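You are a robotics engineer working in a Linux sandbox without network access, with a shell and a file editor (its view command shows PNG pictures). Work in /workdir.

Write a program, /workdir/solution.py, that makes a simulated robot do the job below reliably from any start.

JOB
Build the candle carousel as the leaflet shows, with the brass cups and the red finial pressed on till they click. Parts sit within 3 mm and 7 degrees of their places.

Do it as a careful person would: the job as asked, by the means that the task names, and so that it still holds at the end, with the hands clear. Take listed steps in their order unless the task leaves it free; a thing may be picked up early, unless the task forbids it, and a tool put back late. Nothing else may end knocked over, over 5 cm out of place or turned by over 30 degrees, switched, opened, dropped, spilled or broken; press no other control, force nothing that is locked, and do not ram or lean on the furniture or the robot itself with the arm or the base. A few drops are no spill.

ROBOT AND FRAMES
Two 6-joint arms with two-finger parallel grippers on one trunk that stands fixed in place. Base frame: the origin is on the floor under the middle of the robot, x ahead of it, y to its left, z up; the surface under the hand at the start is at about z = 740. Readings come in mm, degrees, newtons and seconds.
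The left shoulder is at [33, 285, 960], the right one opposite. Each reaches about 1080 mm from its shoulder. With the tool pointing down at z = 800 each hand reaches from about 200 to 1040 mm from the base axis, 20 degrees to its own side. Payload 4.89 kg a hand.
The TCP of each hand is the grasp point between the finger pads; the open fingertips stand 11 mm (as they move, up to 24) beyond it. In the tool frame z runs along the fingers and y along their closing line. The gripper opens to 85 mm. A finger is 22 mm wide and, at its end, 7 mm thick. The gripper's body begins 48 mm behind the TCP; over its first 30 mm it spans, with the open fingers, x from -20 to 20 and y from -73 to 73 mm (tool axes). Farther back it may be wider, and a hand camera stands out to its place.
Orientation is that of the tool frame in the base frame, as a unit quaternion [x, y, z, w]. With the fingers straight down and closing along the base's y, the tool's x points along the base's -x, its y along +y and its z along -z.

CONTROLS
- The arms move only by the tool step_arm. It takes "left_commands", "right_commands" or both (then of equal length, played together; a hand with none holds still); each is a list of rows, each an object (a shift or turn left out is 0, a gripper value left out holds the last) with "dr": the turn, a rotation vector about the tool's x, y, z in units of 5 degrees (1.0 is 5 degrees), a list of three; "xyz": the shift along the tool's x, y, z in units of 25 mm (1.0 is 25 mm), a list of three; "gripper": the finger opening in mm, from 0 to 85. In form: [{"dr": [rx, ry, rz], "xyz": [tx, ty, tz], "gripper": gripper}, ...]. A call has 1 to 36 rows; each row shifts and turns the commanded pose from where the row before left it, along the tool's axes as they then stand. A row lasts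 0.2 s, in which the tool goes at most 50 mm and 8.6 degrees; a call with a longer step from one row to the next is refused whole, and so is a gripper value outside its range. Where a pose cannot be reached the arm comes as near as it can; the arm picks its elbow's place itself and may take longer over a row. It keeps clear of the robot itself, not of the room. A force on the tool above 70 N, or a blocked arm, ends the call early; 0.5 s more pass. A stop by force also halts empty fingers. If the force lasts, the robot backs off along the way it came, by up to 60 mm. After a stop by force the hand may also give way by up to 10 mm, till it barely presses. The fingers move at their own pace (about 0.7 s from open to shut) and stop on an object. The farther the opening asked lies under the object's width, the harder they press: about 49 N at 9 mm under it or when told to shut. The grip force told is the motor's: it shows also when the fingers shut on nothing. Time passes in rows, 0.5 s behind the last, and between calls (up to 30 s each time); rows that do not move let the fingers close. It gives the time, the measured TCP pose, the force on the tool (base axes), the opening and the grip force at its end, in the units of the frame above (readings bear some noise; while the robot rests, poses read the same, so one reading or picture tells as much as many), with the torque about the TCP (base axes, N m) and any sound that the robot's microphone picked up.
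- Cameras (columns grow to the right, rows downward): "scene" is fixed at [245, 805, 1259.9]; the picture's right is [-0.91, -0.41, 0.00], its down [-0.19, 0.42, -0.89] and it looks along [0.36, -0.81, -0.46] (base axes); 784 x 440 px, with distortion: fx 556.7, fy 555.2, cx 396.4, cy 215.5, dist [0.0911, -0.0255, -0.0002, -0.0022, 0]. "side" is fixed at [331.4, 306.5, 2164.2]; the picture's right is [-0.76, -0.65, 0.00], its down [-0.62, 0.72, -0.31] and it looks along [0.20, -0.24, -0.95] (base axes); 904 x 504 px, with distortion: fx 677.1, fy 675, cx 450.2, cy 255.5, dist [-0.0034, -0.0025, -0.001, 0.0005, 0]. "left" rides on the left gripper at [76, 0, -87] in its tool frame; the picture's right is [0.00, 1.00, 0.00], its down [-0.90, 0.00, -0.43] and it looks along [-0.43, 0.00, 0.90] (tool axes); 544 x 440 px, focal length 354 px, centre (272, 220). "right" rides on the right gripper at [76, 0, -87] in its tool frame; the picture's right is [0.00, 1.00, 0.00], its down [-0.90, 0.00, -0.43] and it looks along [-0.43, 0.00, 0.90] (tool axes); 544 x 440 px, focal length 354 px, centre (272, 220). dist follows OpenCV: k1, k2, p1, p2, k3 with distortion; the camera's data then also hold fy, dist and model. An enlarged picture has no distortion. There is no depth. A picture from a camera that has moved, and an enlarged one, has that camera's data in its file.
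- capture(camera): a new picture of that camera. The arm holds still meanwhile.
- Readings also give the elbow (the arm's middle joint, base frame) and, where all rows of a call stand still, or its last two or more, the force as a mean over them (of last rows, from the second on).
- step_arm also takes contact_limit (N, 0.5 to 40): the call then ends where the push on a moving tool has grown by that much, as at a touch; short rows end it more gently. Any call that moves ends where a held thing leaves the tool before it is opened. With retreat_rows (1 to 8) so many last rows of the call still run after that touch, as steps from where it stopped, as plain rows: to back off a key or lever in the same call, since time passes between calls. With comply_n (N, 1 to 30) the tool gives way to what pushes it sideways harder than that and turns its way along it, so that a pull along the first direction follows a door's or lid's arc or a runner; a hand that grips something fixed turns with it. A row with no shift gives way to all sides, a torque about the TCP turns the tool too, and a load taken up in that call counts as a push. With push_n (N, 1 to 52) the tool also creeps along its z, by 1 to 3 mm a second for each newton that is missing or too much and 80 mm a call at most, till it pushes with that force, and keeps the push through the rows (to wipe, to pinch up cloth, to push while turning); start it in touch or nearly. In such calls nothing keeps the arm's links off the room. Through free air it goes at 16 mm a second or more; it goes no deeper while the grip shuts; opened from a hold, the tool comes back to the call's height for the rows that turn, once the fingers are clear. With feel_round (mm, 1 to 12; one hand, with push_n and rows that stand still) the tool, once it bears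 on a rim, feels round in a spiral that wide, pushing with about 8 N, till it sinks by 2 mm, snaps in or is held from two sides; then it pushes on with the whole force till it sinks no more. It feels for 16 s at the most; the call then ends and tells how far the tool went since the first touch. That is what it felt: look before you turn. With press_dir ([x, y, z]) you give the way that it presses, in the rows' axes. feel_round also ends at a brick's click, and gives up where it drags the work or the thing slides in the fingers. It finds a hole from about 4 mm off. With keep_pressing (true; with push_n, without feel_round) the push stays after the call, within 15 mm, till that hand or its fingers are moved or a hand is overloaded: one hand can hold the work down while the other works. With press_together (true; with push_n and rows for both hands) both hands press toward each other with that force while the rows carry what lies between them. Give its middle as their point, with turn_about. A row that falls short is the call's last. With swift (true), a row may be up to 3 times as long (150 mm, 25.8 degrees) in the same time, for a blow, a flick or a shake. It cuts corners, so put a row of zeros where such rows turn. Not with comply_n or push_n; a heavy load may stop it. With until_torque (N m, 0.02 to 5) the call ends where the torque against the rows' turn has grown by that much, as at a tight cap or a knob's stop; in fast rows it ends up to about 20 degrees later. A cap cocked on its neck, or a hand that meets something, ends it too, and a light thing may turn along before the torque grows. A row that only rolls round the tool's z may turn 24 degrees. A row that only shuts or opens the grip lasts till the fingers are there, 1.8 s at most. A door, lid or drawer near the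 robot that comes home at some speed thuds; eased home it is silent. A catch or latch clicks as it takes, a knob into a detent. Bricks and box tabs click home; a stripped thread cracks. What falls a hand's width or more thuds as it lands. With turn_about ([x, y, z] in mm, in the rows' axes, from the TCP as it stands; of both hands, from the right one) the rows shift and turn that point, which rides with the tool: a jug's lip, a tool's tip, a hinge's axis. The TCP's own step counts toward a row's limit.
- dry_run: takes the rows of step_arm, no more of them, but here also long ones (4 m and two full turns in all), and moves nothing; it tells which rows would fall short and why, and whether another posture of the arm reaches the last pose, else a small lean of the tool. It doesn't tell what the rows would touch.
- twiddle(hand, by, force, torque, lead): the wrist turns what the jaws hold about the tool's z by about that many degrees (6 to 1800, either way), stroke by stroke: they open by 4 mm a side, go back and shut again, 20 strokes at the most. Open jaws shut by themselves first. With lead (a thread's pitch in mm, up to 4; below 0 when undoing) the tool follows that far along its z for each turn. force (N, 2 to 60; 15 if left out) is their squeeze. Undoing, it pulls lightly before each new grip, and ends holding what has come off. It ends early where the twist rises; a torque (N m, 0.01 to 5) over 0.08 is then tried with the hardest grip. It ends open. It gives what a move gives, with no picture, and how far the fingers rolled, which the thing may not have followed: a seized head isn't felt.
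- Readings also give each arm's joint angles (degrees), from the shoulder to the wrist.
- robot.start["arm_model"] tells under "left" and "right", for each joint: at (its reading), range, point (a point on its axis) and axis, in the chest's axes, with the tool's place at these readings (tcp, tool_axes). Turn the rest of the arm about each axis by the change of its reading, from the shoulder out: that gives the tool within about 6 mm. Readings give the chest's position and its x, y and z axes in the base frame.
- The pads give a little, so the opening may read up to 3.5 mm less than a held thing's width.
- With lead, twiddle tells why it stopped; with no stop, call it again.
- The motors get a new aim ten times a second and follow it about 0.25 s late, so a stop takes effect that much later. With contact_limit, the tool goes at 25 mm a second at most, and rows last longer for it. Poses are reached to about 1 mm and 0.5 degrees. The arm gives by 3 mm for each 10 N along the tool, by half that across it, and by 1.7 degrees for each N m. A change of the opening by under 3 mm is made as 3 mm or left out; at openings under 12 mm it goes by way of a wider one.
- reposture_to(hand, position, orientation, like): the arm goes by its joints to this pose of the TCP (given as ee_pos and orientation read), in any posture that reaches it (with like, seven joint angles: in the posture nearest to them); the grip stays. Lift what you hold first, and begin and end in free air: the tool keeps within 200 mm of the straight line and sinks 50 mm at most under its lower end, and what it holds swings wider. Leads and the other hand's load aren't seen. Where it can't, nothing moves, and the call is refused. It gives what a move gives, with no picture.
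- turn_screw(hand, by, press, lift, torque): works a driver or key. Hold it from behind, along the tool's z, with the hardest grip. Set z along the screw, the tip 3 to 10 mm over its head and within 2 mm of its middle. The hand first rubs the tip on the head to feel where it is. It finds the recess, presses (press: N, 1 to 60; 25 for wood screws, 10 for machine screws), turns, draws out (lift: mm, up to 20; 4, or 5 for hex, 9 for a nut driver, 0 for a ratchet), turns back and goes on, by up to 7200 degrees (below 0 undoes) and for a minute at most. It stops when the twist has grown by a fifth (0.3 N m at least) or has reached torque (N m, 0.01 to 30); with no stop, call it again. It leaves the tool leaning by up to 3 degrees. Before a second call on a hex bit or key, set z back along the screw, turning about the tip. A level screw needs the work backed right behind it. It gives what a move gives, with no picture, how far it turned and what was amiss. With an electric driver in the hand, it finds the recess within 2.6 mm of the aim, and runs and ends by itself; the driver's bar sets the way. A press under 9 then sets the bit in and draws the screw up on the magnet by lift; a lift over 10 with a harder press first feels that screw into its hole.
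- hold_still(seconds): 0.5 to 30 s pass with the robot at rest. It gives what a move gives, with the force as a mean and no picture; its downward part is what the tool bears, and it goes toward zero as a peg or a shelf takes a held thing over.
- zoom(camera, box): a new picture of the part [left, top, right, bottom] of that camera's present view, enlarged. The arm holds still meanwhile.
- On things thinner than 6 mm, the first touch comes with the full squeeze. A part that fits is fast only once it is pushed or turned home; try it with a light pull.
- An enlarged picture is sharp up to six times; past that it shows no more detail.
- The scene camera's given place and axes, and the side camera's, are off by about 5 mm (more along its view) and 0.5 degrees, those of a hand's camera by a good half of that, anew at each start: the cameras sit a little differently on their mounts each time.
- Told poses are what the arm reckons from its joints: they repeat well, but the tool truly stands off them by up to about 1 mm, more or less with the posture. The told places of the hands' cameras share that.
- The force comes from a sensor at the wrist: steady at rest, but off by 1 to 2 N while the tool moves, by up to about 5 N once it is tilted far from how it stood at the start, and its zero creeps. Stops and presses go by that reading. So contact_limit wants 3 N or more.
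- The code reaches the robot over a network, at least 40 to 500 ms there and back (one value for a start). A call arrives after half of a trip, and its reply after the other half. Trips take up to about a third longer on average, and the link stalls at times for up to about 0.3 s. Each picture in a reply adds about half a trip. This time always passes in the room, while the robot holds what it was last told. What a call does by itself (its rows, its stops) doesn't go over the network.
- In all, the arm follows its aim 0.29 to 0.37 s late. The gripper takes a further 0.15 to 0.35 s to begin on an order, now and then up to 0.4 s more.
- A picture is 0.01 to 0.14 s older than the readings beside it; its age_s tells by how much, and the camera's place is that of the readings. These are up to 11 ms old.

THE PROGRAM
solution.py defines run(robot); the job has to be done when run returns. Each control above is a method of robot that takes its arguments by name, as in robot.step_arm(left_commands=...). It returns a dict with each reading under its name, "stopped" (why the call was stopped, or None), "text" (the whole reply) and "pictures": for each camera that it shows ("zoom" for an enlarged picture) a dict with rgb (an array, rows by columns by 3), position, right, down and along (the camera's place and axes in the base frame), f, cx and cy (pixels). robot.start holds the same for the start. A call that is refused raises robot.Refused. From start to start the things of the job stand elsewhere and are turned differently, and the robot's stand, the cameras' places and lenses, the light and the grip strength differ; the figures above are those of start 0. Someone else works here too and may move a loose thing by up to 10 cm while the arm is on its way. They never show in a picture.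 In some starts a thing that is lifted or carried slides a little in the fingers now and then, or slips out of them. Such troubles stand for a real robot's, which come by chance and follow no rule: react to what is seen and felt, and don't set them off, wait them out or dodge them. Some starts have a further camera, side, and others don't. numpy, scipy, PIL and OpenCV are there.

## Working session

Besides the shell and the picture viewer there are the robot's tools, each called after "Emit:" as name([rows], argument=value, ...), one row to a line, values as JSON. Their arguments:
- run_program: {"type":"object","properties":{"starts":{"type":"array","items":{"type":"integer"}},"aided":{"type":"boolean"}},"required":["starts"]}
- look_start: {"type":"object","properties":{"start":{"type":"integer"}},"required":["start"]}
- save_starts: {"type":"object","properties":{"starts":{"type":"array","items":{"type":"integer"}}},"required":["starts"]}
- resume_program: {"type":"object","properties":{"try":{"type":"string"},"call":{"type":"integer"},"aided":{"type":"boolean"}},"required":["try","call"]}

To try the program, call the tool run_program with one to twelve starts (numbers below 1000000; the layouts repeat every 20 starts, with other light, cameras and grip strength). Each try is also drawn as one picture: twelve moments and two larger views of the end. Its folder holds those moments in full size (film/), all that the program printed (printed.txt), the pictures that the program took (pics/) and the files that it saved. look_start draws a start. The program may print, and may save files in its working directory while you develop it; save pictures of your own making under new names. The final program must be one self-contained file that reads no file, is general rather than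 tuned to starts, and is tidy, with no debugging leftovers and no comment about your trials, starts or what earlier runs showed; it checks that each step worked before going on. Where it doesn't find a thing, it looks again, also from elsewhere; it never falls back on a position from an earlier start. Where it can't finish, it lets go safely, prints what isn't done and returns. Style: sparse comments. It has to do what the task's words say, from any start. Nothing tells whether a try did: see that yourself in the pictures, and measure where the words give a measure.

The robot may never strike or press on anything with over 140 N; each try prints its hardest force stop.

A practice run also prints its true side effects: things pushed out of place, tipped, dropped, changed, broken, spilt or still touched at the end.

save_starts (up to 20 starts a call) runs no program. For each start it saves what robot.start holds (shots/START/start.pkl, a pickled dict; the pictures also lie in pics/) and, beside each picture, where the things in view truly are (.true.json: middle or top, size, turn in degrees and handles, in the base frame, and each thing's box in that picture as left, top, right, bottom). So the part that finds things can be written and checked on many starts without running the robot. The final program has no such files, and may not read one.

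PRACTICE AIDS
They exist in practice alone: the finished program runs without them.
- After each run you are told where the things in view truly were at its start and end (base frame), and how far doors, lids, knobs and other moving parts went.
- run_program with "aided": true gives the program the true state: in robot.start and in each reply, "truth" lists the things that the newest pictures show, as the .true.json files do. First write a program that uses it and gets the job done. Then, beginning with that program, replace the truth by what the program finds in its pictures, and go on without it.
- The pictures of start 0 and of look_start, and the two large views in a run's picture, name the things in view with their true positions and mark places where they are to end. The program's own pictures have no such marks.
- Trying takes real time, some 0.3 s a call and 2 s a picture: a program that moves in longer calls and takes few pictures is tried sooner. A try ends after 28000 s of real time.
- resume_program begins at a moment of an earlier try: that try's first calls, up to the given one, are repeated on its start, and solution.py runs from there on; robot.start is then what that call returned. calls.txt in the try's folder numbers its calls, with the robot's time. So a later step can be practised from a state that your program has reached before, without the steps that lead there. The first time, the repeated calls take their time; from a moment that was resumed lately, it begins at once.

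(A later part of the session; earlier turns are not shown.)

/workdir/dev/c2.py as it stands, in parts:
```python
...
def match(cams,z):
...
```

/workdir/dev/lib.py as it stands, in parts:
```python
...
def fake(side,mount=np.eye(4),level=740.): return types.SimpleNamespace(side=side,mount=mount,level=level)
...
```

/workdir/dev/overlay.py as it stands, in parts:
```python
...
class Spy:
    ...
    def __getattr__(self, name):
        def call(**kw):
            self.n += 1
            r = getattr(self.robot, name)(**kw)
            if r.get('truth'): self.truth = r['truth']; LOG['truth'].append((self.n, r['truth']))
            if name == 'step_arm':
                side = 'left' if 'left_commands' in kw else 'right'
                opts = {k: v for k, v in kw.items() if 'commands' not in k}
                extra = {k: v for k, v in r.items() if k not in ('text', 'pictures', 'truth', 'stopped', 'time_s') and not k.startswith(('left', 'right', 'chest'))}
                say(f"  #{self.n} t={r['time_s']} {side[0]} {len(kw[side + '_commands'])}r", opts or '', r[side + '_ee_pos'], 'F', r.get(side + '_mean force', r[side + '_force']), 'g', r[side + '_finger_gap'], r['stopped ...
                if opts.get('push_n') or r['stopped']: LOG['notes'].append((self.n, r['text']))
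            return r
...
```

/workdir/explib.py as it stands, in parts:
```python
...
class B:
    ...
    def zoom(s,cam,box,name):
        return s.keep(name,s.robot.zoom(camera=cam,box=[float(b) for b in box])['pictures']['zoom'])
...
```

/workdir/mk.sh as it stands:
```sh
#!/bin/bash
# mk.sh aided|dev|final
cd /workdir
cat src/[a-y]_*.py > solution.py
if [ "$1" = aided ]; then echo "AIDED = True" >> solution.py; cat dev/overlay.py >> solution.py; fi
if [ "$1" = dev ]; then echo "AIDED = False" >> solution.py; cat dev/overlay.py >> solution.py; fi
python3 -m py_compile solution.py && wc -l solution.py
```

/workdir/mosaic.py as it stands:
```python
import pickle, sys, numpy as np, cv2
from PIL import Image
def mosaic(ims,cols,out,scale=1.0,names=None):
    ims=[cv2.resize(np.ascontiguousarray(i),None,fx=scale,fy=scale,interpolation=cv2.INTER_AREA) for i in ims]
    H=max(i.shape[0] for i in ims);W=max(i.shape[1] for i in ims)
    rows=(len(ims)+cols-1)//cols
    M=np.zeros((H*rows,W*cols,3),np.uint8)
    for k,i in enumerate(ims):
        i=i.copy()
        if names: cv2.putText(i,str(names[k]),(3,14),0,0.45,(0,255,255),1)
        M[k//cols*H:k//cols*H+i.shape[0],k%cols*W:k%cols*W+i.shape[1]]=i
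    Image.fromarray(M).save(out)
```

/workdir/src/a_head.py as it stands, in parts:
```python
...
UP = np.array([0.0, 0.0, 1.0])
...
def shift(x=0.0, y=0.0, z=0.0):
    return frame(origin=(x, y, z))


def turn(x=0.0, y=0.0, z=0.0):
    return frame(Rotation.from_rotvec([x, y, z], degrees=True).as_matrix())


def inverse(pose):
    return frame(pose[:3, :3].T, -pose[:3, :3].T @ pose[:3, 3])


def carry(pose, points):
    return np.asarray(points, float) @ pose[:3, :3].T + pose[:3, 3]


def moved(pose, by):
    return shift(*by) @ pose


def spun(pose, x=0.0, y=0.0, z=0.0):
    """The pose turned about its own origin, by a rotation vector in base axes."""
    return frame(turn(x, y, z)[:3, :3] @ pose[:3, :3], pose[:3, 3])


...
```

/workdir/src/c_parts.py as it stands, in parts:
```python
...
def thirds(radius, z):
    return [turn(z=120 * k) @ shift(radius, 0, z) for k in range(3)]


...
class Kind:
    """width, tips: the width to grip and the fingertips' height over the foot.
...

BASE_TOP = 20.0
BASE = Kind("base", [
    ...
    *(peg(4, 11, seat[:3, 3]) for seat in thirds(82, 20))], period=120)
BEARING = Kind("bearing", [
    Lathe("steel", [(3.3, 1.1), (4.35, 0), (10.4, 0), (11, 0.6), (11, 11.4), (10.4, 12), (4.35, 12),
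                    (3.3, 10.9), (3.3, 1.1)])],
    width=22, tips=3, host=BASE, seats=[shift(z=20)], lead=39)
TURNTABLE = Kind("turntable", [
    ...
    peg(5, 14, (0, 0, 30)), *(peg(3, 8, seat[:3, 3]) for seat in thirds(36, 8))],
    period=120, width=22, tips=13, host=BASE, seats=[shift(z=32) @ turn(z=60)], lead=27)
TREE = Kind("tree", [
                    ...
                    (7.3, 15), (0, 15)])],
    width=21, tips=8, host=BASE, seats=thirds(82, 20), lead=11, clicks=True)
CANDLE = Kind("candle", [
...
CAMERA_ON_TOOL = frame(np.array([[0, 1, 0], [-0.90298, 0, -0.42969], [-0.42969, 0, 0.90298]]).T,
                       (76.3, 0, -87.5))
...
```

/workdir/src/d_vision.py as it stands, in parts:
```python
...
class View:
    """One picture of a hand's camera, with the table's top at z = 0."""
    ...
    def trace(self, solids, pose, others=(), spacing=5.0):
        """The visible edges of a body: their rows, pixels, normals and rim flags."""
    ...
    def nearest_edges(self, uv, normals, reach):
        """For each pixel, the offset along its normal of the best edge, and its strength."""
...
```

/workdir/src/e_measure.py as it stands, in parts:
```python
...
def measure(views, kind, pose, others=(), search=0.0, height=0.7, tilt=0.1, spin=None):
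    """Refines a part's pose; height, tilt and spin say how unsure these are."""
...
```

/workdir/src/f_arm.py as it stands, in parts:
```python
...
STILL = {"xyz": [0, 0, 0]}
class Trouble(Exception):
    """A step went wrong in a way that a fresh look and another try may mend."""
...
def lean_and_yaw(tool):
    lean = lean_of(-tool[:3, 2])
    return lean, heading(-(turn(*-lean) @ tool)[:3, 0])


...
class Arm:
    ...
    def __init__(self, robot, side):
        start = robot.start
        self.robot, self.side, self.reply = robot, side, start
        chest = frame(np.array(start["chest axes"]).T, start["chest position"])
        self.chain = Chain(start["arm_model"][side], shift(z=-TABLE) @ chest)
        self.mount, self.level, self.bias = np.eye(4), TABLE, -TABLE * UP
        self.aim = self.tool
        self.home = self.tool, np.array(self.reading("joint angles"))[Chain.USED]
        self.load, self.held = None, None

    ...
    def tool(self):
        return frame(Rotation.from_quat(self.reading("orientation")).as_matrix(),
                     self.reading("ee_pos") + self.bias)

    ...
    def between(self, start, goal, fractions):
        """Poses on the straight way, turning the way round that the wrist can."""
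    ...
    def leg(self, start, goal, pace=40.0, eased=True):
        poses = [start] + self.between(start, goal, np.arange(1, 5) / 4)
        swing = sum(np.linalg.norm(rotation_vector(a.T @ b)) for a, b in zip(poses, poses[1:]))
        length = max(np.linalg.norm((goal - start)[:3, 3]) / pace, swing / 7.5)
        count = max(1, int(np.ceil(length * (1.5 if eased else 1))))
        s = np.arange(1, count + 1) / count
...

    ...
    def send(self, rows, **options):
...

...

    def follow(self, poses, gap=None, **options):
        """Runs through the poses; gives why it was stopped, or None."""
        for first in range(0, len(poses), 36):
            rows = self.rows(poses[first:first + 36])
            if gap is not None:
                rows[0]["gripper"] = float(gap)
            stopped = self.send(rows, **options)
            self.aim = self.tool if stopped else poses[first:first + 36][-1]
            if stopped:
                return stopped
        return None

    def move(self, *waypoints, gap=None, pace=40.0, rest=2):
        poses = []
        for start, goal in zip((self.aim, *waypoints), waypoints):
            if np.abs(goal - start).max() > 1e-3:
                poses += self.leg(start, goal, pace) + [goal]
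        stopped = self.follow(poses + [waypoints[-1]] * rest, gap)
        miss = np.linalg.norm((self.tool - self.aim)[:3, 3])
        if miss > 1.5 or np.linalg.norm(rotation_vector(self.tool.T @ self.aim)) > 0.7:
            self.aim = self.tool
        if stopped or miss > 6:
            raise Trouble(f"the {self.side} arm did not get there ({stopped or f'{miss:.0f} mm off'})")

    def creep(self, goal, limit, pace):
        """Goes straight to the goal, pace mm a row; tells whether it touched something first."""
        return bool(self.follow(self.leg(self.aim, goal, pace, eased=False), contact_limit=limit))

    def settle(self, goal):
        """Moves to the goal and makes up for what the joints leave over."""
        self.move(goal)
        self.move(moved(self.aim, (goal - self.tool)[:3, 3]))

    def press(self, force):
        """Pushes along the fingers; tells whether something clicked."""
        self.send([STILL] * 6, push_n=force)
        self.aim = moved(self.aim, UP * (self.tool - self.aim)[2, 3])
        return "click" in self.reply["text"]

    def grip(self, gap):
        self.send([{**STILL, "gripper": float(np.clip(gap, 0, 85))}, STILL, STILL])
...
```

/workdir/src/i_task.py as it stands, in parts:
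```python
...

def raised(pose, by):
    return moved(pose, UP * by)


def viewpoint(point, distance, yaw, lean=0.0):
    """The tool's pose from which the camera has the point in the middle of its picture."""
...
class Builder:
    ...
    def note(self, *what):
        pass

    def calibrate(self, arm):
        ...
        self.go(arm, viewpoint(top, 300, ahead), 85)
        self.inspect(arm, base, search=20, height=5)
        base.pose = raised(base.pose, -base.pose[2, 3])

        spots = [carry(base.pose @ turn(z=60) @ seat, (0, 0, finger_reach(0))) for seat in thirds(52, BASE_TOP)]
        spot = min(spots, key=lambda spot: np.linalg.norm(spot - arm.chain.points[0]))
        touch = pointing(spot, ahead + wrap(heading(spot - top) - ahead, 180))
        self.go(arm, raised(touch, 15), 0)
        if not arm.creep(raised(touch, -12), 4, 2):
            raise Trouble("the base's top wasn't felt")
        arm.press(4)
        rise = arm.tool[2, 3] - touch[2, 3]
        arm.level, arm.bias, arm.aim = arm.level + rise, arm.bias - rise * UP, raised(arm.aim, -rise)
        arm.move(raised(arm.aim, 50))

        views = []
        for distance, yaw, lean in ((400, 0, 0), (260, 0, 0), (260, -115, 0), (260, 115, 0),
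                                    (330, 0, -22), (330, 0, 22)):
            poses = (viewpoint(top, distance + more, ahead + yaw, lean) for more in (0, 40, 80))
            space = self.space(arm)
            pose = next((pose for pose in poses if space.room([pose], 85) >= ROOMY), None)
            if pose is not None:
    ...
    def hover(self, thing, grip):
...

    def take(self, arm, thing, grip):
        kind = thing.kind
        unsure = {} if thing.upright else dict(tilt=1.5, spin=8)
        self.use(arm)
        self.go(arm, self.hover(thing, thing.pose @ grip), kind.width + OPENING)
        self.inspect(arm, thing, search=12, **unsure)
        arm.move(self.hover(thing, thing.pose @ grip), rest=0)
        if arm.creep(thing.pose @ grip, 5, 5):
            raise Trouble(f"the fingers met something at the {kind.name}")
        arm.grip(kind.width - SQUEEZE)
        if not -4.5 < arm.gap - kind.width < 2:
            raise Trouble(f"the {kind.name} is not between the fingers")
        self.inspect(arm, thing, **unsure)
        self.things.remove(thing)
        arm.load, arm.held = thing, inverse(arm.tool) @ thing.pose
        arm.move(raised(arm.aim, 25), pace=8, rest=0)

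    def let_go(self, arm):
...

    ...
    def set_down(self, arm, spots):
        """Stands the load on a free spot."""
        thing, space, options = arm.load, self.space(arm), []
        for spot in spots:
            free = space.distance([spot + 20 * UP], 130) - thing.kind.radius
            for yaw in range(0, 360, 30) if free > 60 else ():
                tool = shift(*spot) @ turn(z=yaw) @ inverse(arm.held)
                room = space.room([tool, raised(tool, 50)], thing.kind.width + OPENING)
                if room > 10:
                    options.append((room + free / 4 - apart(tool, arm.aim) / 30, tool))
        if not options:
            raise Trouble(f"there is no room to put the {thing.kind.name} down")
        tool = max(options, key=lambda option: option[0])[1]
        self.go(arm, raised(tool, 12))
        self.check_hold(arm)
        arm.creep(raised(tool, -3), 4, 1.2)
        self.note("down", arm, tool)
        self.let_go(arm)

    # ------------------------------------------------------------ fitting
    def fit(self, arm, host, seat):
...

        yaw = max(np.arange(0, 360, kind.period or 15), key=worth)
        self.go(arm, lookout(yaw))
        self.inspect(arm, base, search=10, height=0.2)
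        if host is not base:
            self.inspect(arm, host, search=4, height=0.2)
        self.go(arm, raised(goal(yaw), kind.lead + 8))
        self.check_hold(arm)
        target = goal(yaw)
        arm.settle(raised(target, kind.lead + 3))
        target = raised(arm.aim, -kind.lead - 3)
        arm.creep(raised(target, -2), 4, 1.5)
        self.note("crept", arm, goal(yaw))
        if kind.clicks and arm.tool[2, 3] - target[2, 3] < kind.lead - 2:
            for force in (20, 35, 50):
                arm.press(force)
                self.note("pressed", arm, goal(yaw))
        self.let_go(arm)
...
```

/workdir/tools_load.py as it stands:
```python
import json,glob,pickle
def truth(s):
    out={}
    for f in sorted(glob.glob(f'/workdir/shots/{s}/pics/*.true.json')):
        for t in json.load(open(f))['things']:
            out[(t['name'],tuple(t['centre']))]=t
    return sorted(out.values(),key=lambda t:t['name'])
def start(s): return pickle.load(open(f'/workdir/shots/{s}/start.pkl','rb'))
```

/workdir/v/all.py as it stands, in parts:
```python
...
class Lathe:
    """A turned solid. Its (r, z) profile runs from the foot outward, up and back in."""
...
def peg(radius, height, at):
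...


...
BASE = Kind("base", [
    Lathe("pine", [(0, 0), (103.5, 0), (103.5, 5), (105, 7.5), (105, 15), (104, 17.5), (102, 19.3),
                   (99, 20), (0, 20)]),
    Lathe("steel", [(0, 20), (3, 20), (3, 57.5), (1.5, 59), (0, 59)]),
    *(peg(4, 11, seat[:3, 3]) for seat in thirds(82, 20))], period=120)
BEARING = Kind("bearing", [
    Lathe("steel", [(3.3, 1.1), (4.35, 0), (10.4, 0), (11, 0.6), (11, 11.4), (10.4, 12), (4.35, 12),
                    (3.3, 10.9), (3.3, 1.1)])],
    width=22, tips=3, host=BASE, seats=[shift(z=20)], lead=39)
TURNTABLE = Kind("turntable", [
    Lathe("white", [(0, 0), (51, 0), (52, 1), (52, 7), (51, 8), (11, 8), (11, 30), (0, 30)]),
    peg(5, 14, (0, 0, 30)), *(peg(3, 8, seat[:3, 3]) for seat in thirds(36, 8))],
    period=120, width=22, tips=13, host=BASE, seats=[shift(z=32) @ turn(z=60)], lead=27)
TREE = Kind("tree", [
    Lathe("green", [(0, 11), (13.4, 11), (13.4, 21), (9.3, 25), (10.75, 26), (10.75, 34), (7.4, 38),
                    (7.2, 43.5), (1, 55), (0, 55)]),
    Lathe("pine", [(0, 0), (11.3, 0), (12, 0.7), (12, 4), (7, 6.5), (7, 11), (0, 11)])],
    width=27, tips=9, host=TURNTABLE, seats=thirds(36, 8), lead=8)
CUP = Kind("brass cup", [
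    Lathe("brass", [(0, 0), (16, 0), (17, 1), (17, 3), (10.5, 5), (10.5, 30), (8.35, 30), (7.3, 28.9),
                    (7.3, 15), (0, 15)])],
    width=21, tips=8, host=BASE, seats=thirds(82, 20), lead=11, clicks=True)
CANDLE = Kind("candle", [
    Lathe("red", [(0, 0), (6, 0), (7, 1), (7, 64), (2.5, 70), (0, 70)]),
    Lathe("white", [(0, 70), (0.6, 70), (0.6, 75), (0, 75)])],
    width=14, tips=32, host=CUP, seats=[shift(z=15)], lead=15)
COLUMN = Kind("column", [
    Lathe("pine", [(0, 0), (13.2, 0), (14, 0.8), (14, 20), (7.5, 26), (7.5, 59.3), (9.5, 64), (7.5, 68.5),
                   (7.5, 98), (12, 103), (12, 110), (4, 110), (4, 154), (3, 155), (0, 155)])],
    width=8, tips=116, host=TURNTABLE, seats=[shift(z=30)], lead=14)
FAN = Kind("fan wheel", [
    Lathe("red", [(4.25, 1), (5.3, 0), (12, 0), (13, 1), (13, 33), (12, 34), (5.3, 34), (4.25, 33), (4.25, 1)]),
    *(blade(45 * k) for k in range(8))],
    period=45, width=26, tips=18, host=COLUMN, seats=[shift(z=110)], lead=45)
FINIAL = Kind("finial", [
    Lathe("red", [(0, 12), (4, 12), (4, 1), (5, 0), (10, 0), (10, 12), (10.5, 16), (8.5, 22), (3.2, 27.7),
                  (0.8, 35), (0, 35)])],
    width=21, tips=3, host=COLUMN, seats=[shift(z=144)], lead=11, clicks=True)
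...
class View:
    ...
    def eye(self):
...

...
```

```bash
cd /workdir/dev; cat >> lib.py <<'E'
def load(run):
    d=glob.glob(f'/workdir/runs/{int(run):03d}_*')[0]
    return pickle.load(open(d+'/log.pkl','rb'))
def view_of(d,mount=None,level=None):
    return View(d['picture'],fake(d['side'],d['mount'] if mount is None else mount,d['level'] if level is None else level),d['gap'])
KINDS={k.name:k for k in (BASE,BEARING,TURNTABLE,TREE,CUP,CANDLE,COLUMN,FAN,FINIAL,BLOCK,LEAFLET,DOME,CLOCK)}
E
cat > t_rim.py <<'E'
exec(open('lib.py').read())
L=load(6); V=L['views']
last={s:[d for d in V if d['side']==s][-1] for s in('left','right')}
vs=[view_of(d,last[d['side']]['mount'],last[d['side']]['level']-1) for d in V if d['side']=='left' and 38<d['n']<=54]
P=[t[1] for t in [d for d in V if d['n']==56][0]['things'] if t[0]=='base'][0]
# radial strips: for each view, unwrap the rim for the side facing the camera
ims=[]
for v in vs:
    e=v.eye-P[:3,3]; az=np.arctan2(e[1],e[0]); print(np.round(e),np.degrees(np.arctan2(np.hypot(*e[:2])-105,e[2])).round())
    ims.append(v.rgb)
mosaic([ims[4],ims[5]],2,'../v/a.png')
E
python3 t_rim.py; python3 -c "
from PIL import Image
Image.open('/workdir/runs/006_start0/film/11_411s.png').size" 2>/dev/null; ls /workdir/runs/006_start0/film
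```

```text
[-153.   72.  380.] 10.0
[-98.  46. 253.] 1.0
[ 85.  71. 255.] 1.0
[   2. -107.  255.] 1.0
[-216.  103.  245.] 29.0
[-16.   9. 349.] -14.0
00_0s.png
01_18s.png
02_44s.png
03_68s.png
04_100s.png
05_123s.png
06_166s.png
07_206s.png
08_247s.png
09_293s.png
10_347s.png
11_411s.png
```

View /workdir/v/a.png

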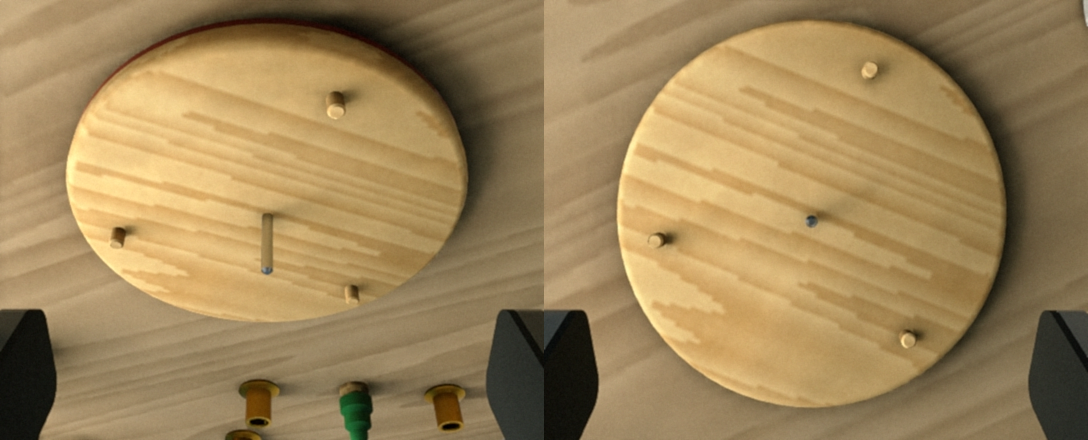

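```bash
cd /workdir/dev; cat > t_rim.py <<'E'
exec(open('lib.py').read())
L=load(6); V=L['views']
last={s:[d for d in V if d['side']==s][-1] for s in('left','right')}
P=[t[1] for t in [d for d in V if d['n']==56][0]['things'] if t[0]=='base'][0]
def model(p):
    rf,R,z1,z2,c,ph,pr,pin=p
    return [Lathe("pine",[(0,0),(rf,0),(rf,z1-2.5),(R,z1),(R,z2),(R-c/6,z2+(21-z2)*.5),(R-c/2,z2+(21-z2)*.86),(R-c,21),(0,21)]),
      Lathe("steel",[(0,21),(3,21),(3,pin-1.5),(1.5,pin),(0,pin)]),*(peg(4,ph,s[:3,3]) for s in thirds(pr,21))]
for side,(a,b) in (('left',(38,54)),('right',(19,34))):
    vs=[view_of(d,last[side]['mount'],last[side]['level']-1) for d in V if d['side']==side and a<d['n']<=b]
    P0=measure(vs,BASE,P,search=5,height=.01)[0]
    p=np.array([103.5,105,7.5,16,6,11,82,59.5]); 
    def score(p,P0):
        so=model(p); tot=0; n=0
        for v in vs:
            rows,uv,nn,rim=v.trace(so,P0); o,s=v.nearest_edges(uv,nn,3); w=np.where(rim,1,.3)*s
            tot+=np.sum(w*np.exp(-(o/1.)**2)); n+=np.sum(np.where(rim,1,.3))
        return tot/n
    for it in range(3):
        for k in range(len(p)):
            c=[p+np.eye(len(p))[k]*d for d in np.linspace(-1.5,1.5,7)/(1+it)*(3 if k in(2,3,4) else 1)]
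            c=[q for q in c if q[3]<20.5]
            p=max(c,key=lambda q:score(q,P0))
        K=Kind('b',model(p),period=120); P0=measure(vs,K,P0,height=.01)[0]
        print(side,p,round(score(p,P0),3),P0[:3,3])
E
python3 t_rim.py
```

```text
left [103.5 104.5   3.   16.    6.   10.   82.   58.5] 0.638 [522.26  56.5   -0.  ]
left [103.25 104.75   3.    16.     6.75   9.75  82.    58.5 ] 0.723 [522.3   56.61   0.  ]
left [103.25 104.75   3.    16.     6.75   9.75  81.83  58.33] 0.725 [522.3   56.62   0.  ]
right [103.5 105.    7.5  16.    7.5  10.   82.   58.5] 0.726 [523.09  58.15   0.  ]
right [103.5  105.     7.5   16.     8.25  10.25  82.    58.75] 0.733 [523.09  58.16   0.  ]
right [103.5  105.     7.5   16.     8.25  10.25  82.17  58.75] 0.733 [523.1   58.16   0.  ]
```

```bash
cd /workdir; grep -E "^  #(64|66|67|68|81|83|84|85|99|101|102|103|104|105|117|119|120|121|135|137|138|139) " runs/006_start0/log.txt | cut -c1-130; sed -n '6,34p' runs/006_start0/log.txt | grep -A6 -B2 contact_limit | cut -c1-130 | head -12
```

```text
  #64 t=185.0 l 11r  [521.7, 57.7, 833.7] F [-0.38, 0.08, -0.1] g 22.1  
  #66 t=186.8 l 4r  [521.9, 57.7, 828.3] F [-0.43, -0.03, -0.22] g 22.1  
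  #67 t=188.3 l 4r  [521.4, 58.6, 830.2] F [-0.3, -0.1, -0.27] g 22.1  
  #68 t=195.2 l 30r {'contact_limit': 4} [521.7, 58.0, 787.7] F [-0.4, 0.3, 0.7] g 22.1 stopped in row 30 (left hand): the force o
  #81 t=223.6 l 12r  [522.8, 57.2, 845.7] F [-0.06, 0.31, -0.34] g 22.1  
  #83 t=225.3 l 4r  [522.8, 57.2, 840.3] F [-0.2, 0.02, -0.48] g 22.1  
  #84 t=226.9 l 4r  [522.5, 58.2, 840.2] F [-0.36, 0.02, -0.3] g 22.1  
  #85 t=232.2 l 22r {'contact_limit': 4} [522.8, 58.0, 810.2] F [0.2, 0.5, 0.9] g 22.1 stopped in row 22 (left hand): the force on
  #99 t=267.7 l 13r  [486.0, 49.7, 828.7] F [-0.35, 0.27, 0.24] g 26.9  
  #101 t=269.4 l 4r  [486.3, 50.0, 823.7] F [-0.08, 0.3, 0.19] g 26.9  
  #102 t=270.9 l 4r  [486.3, 50.0, 823.7] F [-0.12, 0.36, 0.25] g 26.9  
  #103 t=273.5 l 9r {'contact_limit': 4} [486.8, 48.6, 812.3] F [-0.5, 0.4, 3.0] g 26.9  
  #104 t=275.4 l 3r  [486.1, 49.3, 811.3] F [-0.07, 0.29, 1.03] g 43.2  
  #105 t=278.3 l 11r  [485.7, 49.2, 873.6] F [-0.16, 0.36, 0.0] g 43.2  
  #117 t=306.6 l 13r  [548.4, 32.9, 830.4] F [-0.12, 0.01, -0.01] g 26.9  
  #119 t=308.4 l 4r  [548.5, 32.8, 825.3] F [-0.18, -0.03, 0.05] g 26.9  
  #120 t=309.9 l 4r  [548.5, 32.8, 825.3] F [-0.23, -0.01, 0.11] g 26.9  
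  #121 t=312.7 l 9r {'contact_limit': 4} [548.6, 33.2, 813.4] F [-0.1, 0.5, 0.7] g 26.9 stopped in row 9 (left hand): the force on
  #135 t=343.9 l 13r  [531.3, 92.7, 829.9] F [-0.11, 0.15, 0.01] g 26.9  
  #137 t=345.6 l 4r  [531.4, 92.7, 824.9] F [-0.41, 0.51, 0.09] g 26.9  
  #138 t=347.2 l 4r  [531.3, 92.7, 823.8] F [-0.21, 0.54, 0.33] g 26.9  
  #139 t=349.8 l 9r {'contact_limit': 4} [531.5, 93.0, 813.0] F [-0.1, 0.0, 1.0] g 26.9 stopped in row 9 (left hand): the force on
#17 inspect base at [522.2   55.14   3.57] x=[-0.8  -2.86  3.57 -0.03 -0.   -0.22] s=0.90 n=324 | true-est [ 0.8   2.85 -4.07] til
  #18 t=47.7 r 14r  [469.8, 42.9, 798.0] F [-0.41, -0.17, 0.22] g 0.0  
  #19 t=50.1 r 14r {'contact_limit': 4} [470.2, 43.2, 785.2] F [-0.4, 0.1, 0.8] g 0.0 stopped in row 9 (right hand): the force on 
  #20 t=52.0 r 6r {'push_n': 4} [470.2, 43.2, 785.1] F [-1.09, -0.43, 3.65] g 0.0  
  #21 t=53.7 r 5r  [470.2, 42.9, 833.6] F [-0.15, -0.12, 0.03] g 0.0  
  #22 t=57.9 r 16r  [443.7, 4.1, 1035.2] F [0.09, 0.24, -0.06] g 85.3  
  #24 t=61.4 r 12r  [493.6, 38.1, 909.0] F [-0.08, 0.2, 0.15] g 85.3  
  #26 t=68.2 r 28r  [516.6, 93.1, 909.4] F [-0.28, -0.51, -0.04] g 85.3  
  #28 t=76.9 r 36r  [548.7, 47.4, 909.4] F [-0.2, 0.4, -0.1] g 85.3  
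--
#37 inspect base at [519.63  56.95   0.79] x=[-3.32 -1.14  0.79 -0.03  0.01 -0.09] s=0.87 n=323 | true-est [ 3.38  1.01 -1.29] til
  #38 t=111.7 l 18r  [469.9, 46.0, 799.1] F [-0.11, 0.34, 0.06] g 0.0  
```

```bash
cd /workdir/dev; cat > t_bias.py <<'E'
exec(open('lib.py').read())
import re
L=load(6); V=L['views']
pos={}
for l in open('../runs/006_start0/log.txt'):
    m=re.match(r'  #(\d+) t=\S+ (\w) \d+r .*?\[([^\]]*)\] F',l)
    if m: pos[int(m[1])]=(m[2],np.array(eval(m[3])))
for d in V:
    n=max(k for k in pos if k<d['n'] and pos[k][0]==d['side'][0])
    v=view_of(d,np.eye(4),0); df=v.tool[:3,3]-pos[n][1]
    print(d['n'],d['side'][0],pos[n][1],round(lean_and_yaw(v.tool)[1]),df,v.tool[:3,:3].T@df, d['picture'].get('age_s'))
E
python3 t_bias.py | head -52
```

```text
3 r [ 531.  -199.8 1116.2] 0 [-0.02  0.04  0.25] [ 0.09  0.04 -0.24] 0.025
5 r [ 761.  -199.9 1115.5] 0 [ 0.08 -0.17  0.15] [-0.04 -0.17 -0.16] 0.027
8 l [ 531.2  130.8 1116.1] 0 [-0.71 -1.02 -0.8 ] [ 0.49 -1.02  0.96] 0.018
10 l [ 756.9  131.5 1115.8] 0 [-0.24 -1.22 -0.92] [ 0.   -1.22  0.95] 0.019
12 l [ 761.7  421.3 1115.6] 0 [-0.54 -1.29 -1.01] [ 0.25 -1.29  1.11] 0.021
14 l [ 532.2  422.6 1115.5] 0 [-0.55 -0.97 -0.72] [ 0.34 -0.97  0.84] 0.042
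17 r [478.6  28.9 944.2] 34 [ 0.27 -0.26  0.46] [-0.07 -0.37 -0.46] 0.026
23 r [ 443.7    4.1 1035.2] 34 [ 0.35 -0.19  0.51] [-0.18 -0.35 -0.51] 0.032
25 r [493.6  38.1 909. ] 34 [ 0.38 -0.    0.12] [-0.31 -0.22 -0.12] 0.043
27 r [516.6  93.1 909.4] -81 [ 0.24 -0.04  0.54] [-0.08  0.23 -0.54] 0.029
30 r [553.3  40.3 909.1] 149 [ 0.44 -0.01  0.6 ] [ 0.38 -0.22 -0.6 ] 0.044
32 r [407.9 -20.8 932.3] 35 [0.79 0.3  0.42] [-0.92 -0.2  -0.09] 0.03
34 r [537.3  68.2 980.8] 35 [ 0.12 -0.23  0.9 ] [ 0.36 -0.26 -0.82] 0.022
37 l [473.2  79.7 944.9] -25 [-0.34 -0.61 -0.58] [ 0.05 -0.7   0.58] 0.039
43 l [ 437.2   98.8 1033.6] -24 [-0.45 -1.1  -0.7 ] [-0.05 -1.18  0.7 ] 0.018
45 l [491.6  73.3 907. ] -24 [-0.43 -1.04 -0.67] [-0.04 -1.12  0.67] 0.03
47 l [550.7  81.7 908.8] -140 [-0.54 -1.37 -0.66] [-1.29  0.7   0.66] 0.029
50 l [524.1  24.4 908.1] 90 [-0.3  -0.88 -0.5 ] [0.88 0.3  0.5 ] 0.041
52 l [397.5 117.9 932. ] -25 [-0.2  -0.9  -0.57] [ 0.03 -0.91  0.6 ] 0.027
54 l [539.9  51.1 981. ] -25 [-0.77 -0.8  -0.66] [ 0.09 -1.05  0.75] 0.042
56 l [807.6 327.  791.9] 0 [-0.33 -0.99 -0.68] [ 0.32 -0.99  0.69] 0.025
60 l [804.  328.6 766.4] 0 [-0.53 -0.91 -0.81] [ 0.54 -0.9   0.81] 0.024
63 l [560.   44.8 894.3] -18 [-0.03 -0.92 -0.73] [-0.25 -0.88  0.74] 0.015
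65 l [521.7  57.7 833.7] -18 [-0.12 -0.93 -0.95] [-0.16 -0.91  0.97] 0.036
71 l [522.1  57.8 811.9] -18 [-0.48 -0.91 -0.72] [ 0.18 -1.    0.73] 0.045
73 l [498.9 292.6 824.3] 0 [-0.29 -0.99 -0.97] [ 0.29 -0.99  0.97] 0.018
77 l [497.6 292.1 777.4] 0 [-0.19 -1.02 -0.87] [ 0.19 -1.02  0.87] 0.017
80 l [576.2  66.8 907.5] 10 [-0.08 -0.82 -0.88] [ 0.22 -0.79  0.88] 0.023
82 l [522.8  57.2 845.7] 10 [-0.28 -0.89 -0.86] [ 0.43 -0.83  0.86] 0.025
88 l [522.5  58.  855.1] 10 [-0.37 -1.21 -0.95] [ 0.58 -1.13  0.95] 0.047
90 l [686.  316.3 833.8] 0 [-0.26 -1.06 -0.86] [ 0.27 -1.06  0.86] 0.044
94 l [685.7 315.  771.7] 0 [-0.14 -0.83 -0.74] [ 0.15 -0.83  0.74] 0.033
97 l [525.3  42.5 913.5] -10 [-0.12 -1.07 -0.84] [-0.08 -1.06  0.85] 0.017
98 l [525.3  42.5 913.5] -10 [-0.12 -1.07 -0.94] [-0.08 -1.06  0.95] 0.014
100 l [486.   49.7 828.7] -10 [-0.12 -0.85 -0.55] [-0.03 -0.85  0.56] 0.022
106 l [485.7  49.2 873.6] -10 [-0.45 -1.12 -0.61] [ 0.24 -1.18  0.62] 0.017
108 l [704.5 209.2 834. ] 0 [-0.39 -0.93 -0.65] [ 0.39 -0.93  0.66] 0.033
112 l [704.5 208.2 772.4] 0 [-0.31 -1.03 -0.86] [ 0.31 -1.02  0.86] 0.042
115 l [579.5   9.5 915.9] -34 [-0.12 -0.91 -0.73] [-0.4  -0.82  0.73] 0.036
116 l [579.5   9.5 915.9] -34 [-0.12 -0.9  -0.73] [-0.4  -0.81  0.73] 0.043
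118 l [548.4  32.9 830.4] -32 [-0.45 -0.96 -0.94] [-0.13 -1.04  0.95] 0.031
124 l [548.4  33.  872.9] -32 [-0.43 -0.8  -0.76] [-0.06 -0.9   0.76] 0.032
126 l [763.2  27.1 832.9] -15 [-0.36 -0.9  -0.86] [ 0.12 -0.95  0.87] 0.021
130 l [760.9  25.  772.4] -15 [-0.37 -0.98 -1.06] [ 0.1  -1.04  1.05] 0.014
133 l [541.3  53.7 914.5] -76 [-0.43 -1.05 -0.66] [-0.92 -0.68  0.65] 0.014
134 l [541.3  53.7 914.5] -76 [-0.42 -1.05 -0.66] [-0.92 -0.67  0.65] 0.031
136 l [531.3  92.7 829.9] -76 [-0.34 -1.06 -0.56] [-0.95 -0.59  0.55] 0.039
142 l [531.7  93.5 873.2] -76 [-0.59 -0.98 -0.83] [-0.81 -0.82  0.82] 0.04
146 r [728.6 -46.8 809.5] 15 [ 0.23 -0.11  0.53] [-0.19 -0.17 -0.53] 0.021
150 r [728.3 -46.8 772.5] 15 [ 0.51 -0.09  0.31] [-0.47 -0.22 -0.32] 0.03
153 r [502.5 103.3 894.9] -20 [ 0.58 -0.1   0.58] [-0.58  0.1  -0.58] 0.044
155 r [465.2 118.5 812.6] -19 [ 0.46 -0.43  0.4 ] [-0.57 -0.25 -0.4 ] 0.042
```

```bash
cd /workdir; python3 - <<'E'
s=open('src/c_parts.py').read()
a=s.index('BASE_TOP = 20.0'); b=s.index('BEARING = Kind')
s=s[:a]+'''BASE_TOP = 21.0
BASE = Kind("base", [
    Lathe("pine", [(0, 0), (103.5, 0), (103.5, 4), (105, 6.5), (105, 16), (103.8, 18.5), (101.3, 20.3),
                   (97.5, 21), (0, 21)]),
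    Lathe("steel", [(0, 21), (3, 21), (3, 57.3), (1.5, 58.8), (0, 58.8)]),
    *(peg(4, 10, seat[:3, 3]) for seat in thirds(82, BASE_TOP))], period=120)
'''+s[b:]
s=s.replace('seats=[shift(z=20)], lead=39','seats=[shift(z=BASE_TOP)], lead=38').replace('seats=[shift(z=32) @ turn(z=60)], lead=27','seats=[shift(z=33) @ turn(z=60)], lead=26').replace('seats=thirds(82, 20), lead=11','seats=thirds(82, BASE_TOP), lead=10')
open('src/c_parts.py','w').write(s)

s=open('src/f_arm.py').read()
a=s.index('    def follow')
s=s[:a]+'''    def follow(self, poses, gap=None, **options):
        """Runs through the poses; gives why it was stopped, or None."""
        for first in range(0, len(poses), 36):
            rows = self.rows(poses[first:first + 36])
            if gap is not None:
                rows[0]["gripper"] = float(gap)
            stopped = self.send(rows, **options)
            self.aim = self.tool if stopped else poses[first:first + 36][-1]
            if stopped:
                return stopped
        return None

    def move(self, *waypoints, gap=None, pace=40.0, rest=2):
        poses = []
        for start, goal in zip((self.aim, *waypoints), waypoints):
            if np.abs(goal - start).max() > 1e-3:
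                poses += self.leg(start, goal, pace) + [goal]
        stopped = self.follow(poses + [waypoints[-1]] * max(rest, not poses), gap)
        miss = np.linalg.norm((self.tool - self.aim)[:3, 3])
        if stopped or miss > 6:
            self.aim = self.tool
            raise Trouble(f"the {self.side} arm did not get there ({stopped or f'{miss:.0f} mm off'})")
        if rest:
            self.aim, = self.between(self.aim, self.tool, [0.3])

    def sink(self, depth, limit, pace):
        """Goes straight down, pace mm a row; tells whether it was stopped on the way."""
        start = self.aim
        stopped = self.follow(self.leg(start, raised(start, -depth), pace, eased=False), contact_limit=limit)
        if stopped:
            self.aim = raised(start, (self.aim - start)[2, 3])
        return bool(stopped)

    def press(self, force):
        """Pushes down in steps, yielding sideways, then eases off; tells whether something snapped home."""
        start, zero, snapped = self.aim, self.force * [1, 1, 0], False
        for _ in range(14):
            push = self.force - zero
            if snapped or push[2] > force:
                break
            goal = moved(self.aim, [*(0.1 * push[:2]), -min(4, 0.4 * (force - push[2]) + 0.5)])
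            if self.follow([goal] * 4):
                break
            snapped = "snap" in self.reply.get("heard", "")
        self.follow(self.leg(self.aim, raised(start, (self.tool - start)[2, 3]), 6) * 1)
        return snapped

    def grip(self, gap):
        self.send([{**STILL, "gripper": float(np.clip(gap, 0, 85))}, STILL, STILL])

    def look(self, centre=None, size=None):
        """A picture; enlarged, if given a point and the size in mm to show round it."""
        if centre is None:
            picture = self.robot.capture(camera=self.side)["pictures"][self.side]
        else:
            x, y, depth = carry(inverse(self.tool @ CAMERA_ON_TOOL @ self.mount), centre)
            full = np.array([WIDTH, HEIGHT])
            half = full / 2 * np.clip(size * FOCAL / depth / HEIGHT, 1 / 6, 1)
            middle = np.clip(full / 2 + np.array([x, y]) * FOCAL / depth, half, full - half)
            frame_box = np.r_[middle - half, middle + half].tolist()
            picture = self.robot.zoom(camera=self.side, box=frame_box)["pictures"]["zoom"]
        view = View(picture, self, self.gap)
        self.looks += 1
        self.rebase((view.tool - self.tool)[:3, 3] / self.looks)
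        return view

    def rebase(self, change):
        self.bias, self.aim = self.bias + change, moved(self.aim, change)
'''
s=s.replace("self.load, self.held = None, None","self.load, self.held, self.looks = None, None, 0")
open('src/f_arm.py','w').write(s)

s=open('src/a_head.py').read()
s=s.replace('''def spun(''','''def raised(pose, by):
    return moved(pose, UP * by)


def spun(''')
open('src/a_head.py','w').write(s)

s=open('src/i_task.py').read()
s=s.replace('''def raised(pose, by):
    return moved(pose, UP * by)


''','')
s=s.replace('''        if not arm.creep(raised(touch, -12), 4, 2):
            raise Trouble("the base's top wasn't felt")
        arm.press(4)
        rise = arm.tool[2, 3] - touch[2, 3]
        arm.level, arm.bias, arm.aim = arm.level + rise, arm.bias - rise * UP, raised(arm.aim, -rise)
''','''        if not arm.sink(27, 4, 2):
            raise Trouble("the base's top wasn't felt")
        arm.press(3)
        rise = arm.tool[2, 3] - touch[2, 3]
        arm.level += rise
        arm.rebase(-rise * UP)
''')
s=s.replace('''        arm.move(self.hover(thing, thing.pose @ grip), rest=0)
        if arm.creep(thing.pose @ grip, 5, 5):''','''        arm.move(self.hover(thing, thing.pose @ grip), rest=0)
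        if arm.sink((arm.aim - thing.pose @ grip)[2, 3], 5, 5):''')
s=s.replace("arm.creep(raised(tool, -3), 4, 1.2)","arm.sink(15, 4, 1.2)")
a=s.index("        target = goal(yaw)\n"); b=s.index("        self.let_go(arm)\n        thing.host")
s=s[:a]+'''        arm.sink(kind.lead + 10, 4, 1.5)
        self.note("crept", arm, goal(yaw))
        if kind.clicks and (arm.tool - goal(yaw))[2, 3] < kind.lead - 2:
            self.note("snapped", arm.press(52))
            self.note("pressed", arm, goal(yaw))
'''+s[b:]
open('src/i_task.py','w').write(s)

s=open('dev/overlay.py').read()
s=s.replace("r['stopped'] or '', extra or '')","(r['stopped'] or '').replace('the force on the tool changed by as much as was asked','TOUCH').split('; the commanded pose now')[0], extra or '')")
open('dev/overlay.py','w').write(s)
E
./mk.sh aided
```

```text
1205 solution.py
```

Emit:
run_program(starts=[0], aided=true)

```text
start 0: the program ran to its end; ended at 807 s after 323 calls; force stops 0; side effects: none; picture: runs/008_start0/film.png
truly, at the start (base frame, mm): carousel base middle [523.0, 58.0, 769.0], turned 44.0 degrees; steel bearing middle [805.0, 328.0, 746.0], turned -58.0 degrees; white turntable middle [498.0, 292.0, 762.0], turned 153.0 degrees; wooden fir tree middle [762.0, 25.0, 767.0], turned -13.0 degrees; wooden fir tree middle [687.0, 315.0, 767.0], turned 174.0 degrees; wooden fir tree middle [705.0, 208.0, 767.0], turned 3.0 degrees; turned column middle [774.0, 147.0, 817.0], turned 72.0 degrees; fan wheel middle [793.0, -308.0, 757.0], turned 75.0 degrees; small red candle middle [595.0, -203.0, 781.0], turned 105.0 degrees; small red candle middle [607.0, -247.0, 781.0], turned 105.0 degrees; small red candle middle [618.0, -290.0,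 781.0], turned 105.0 degrees; red finial middle [847.0, 228.0, 751.0], turned -93.0 degrees; brass candle cup middle [729.0, -47.0, 755.0], turned 123.0 degrees; brass candle cup middle [802.0, 91.0, 755.0], turned 32.0 degrees; brass candle cup middle [808.0, -102.0, 755.0], turned 63.0 degrees; candle block middle [607.0, -247.0, 751.0], turned 105.0 degrees
truly, at the end (base frame, mm): carousel base middle [523.0, 58.0, 769.0], turned 43.0 degrees; steel bearing middle [522.0, 58.0, 767.0], turned -77.0 degrees; white turntable middle [522.0, 58.0, 795.0], turned 164.0 degrees; wooden fir tree middle [532.0, 93.0, 808.0], turned -93.0 degrees; wooden fir tree middle [487.0, 50.0, 808.0], turned 164.0 degrees; wooden fir tree middle [547.0, 32.0, 808.0], turned -31.0 degrees; turned column middle [522.0, 58.0, 880.0], turned 58.0 degrees; fan wheel middle [522.0, 58.0, 930.0], turned 103.0 degrees; small red candle middle [603.0, 77.0, 811.0], turned 118.0 degrees; small red candle middle [499.0, -20.0, 811.0], turned 178.0 degrees; small red candle middle [466.0, 118.0, 811.0], turned -167.0 degrees; red finial middle [522.0, 58.0, 965.0], turned -107.0 degrees; brass candle cup middle [466.0, 117.0, 776.0], turned 87.0 degrees; brass candle cup middle [603.0, 77.0, 776.0], turned 43.0 degrees; brass candle cup middle [500.0, -21.0, 776.0], turned 104.0 degrees; clock head middle [620.0, 495.0, 783.0], turned -90.0 degrees
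```

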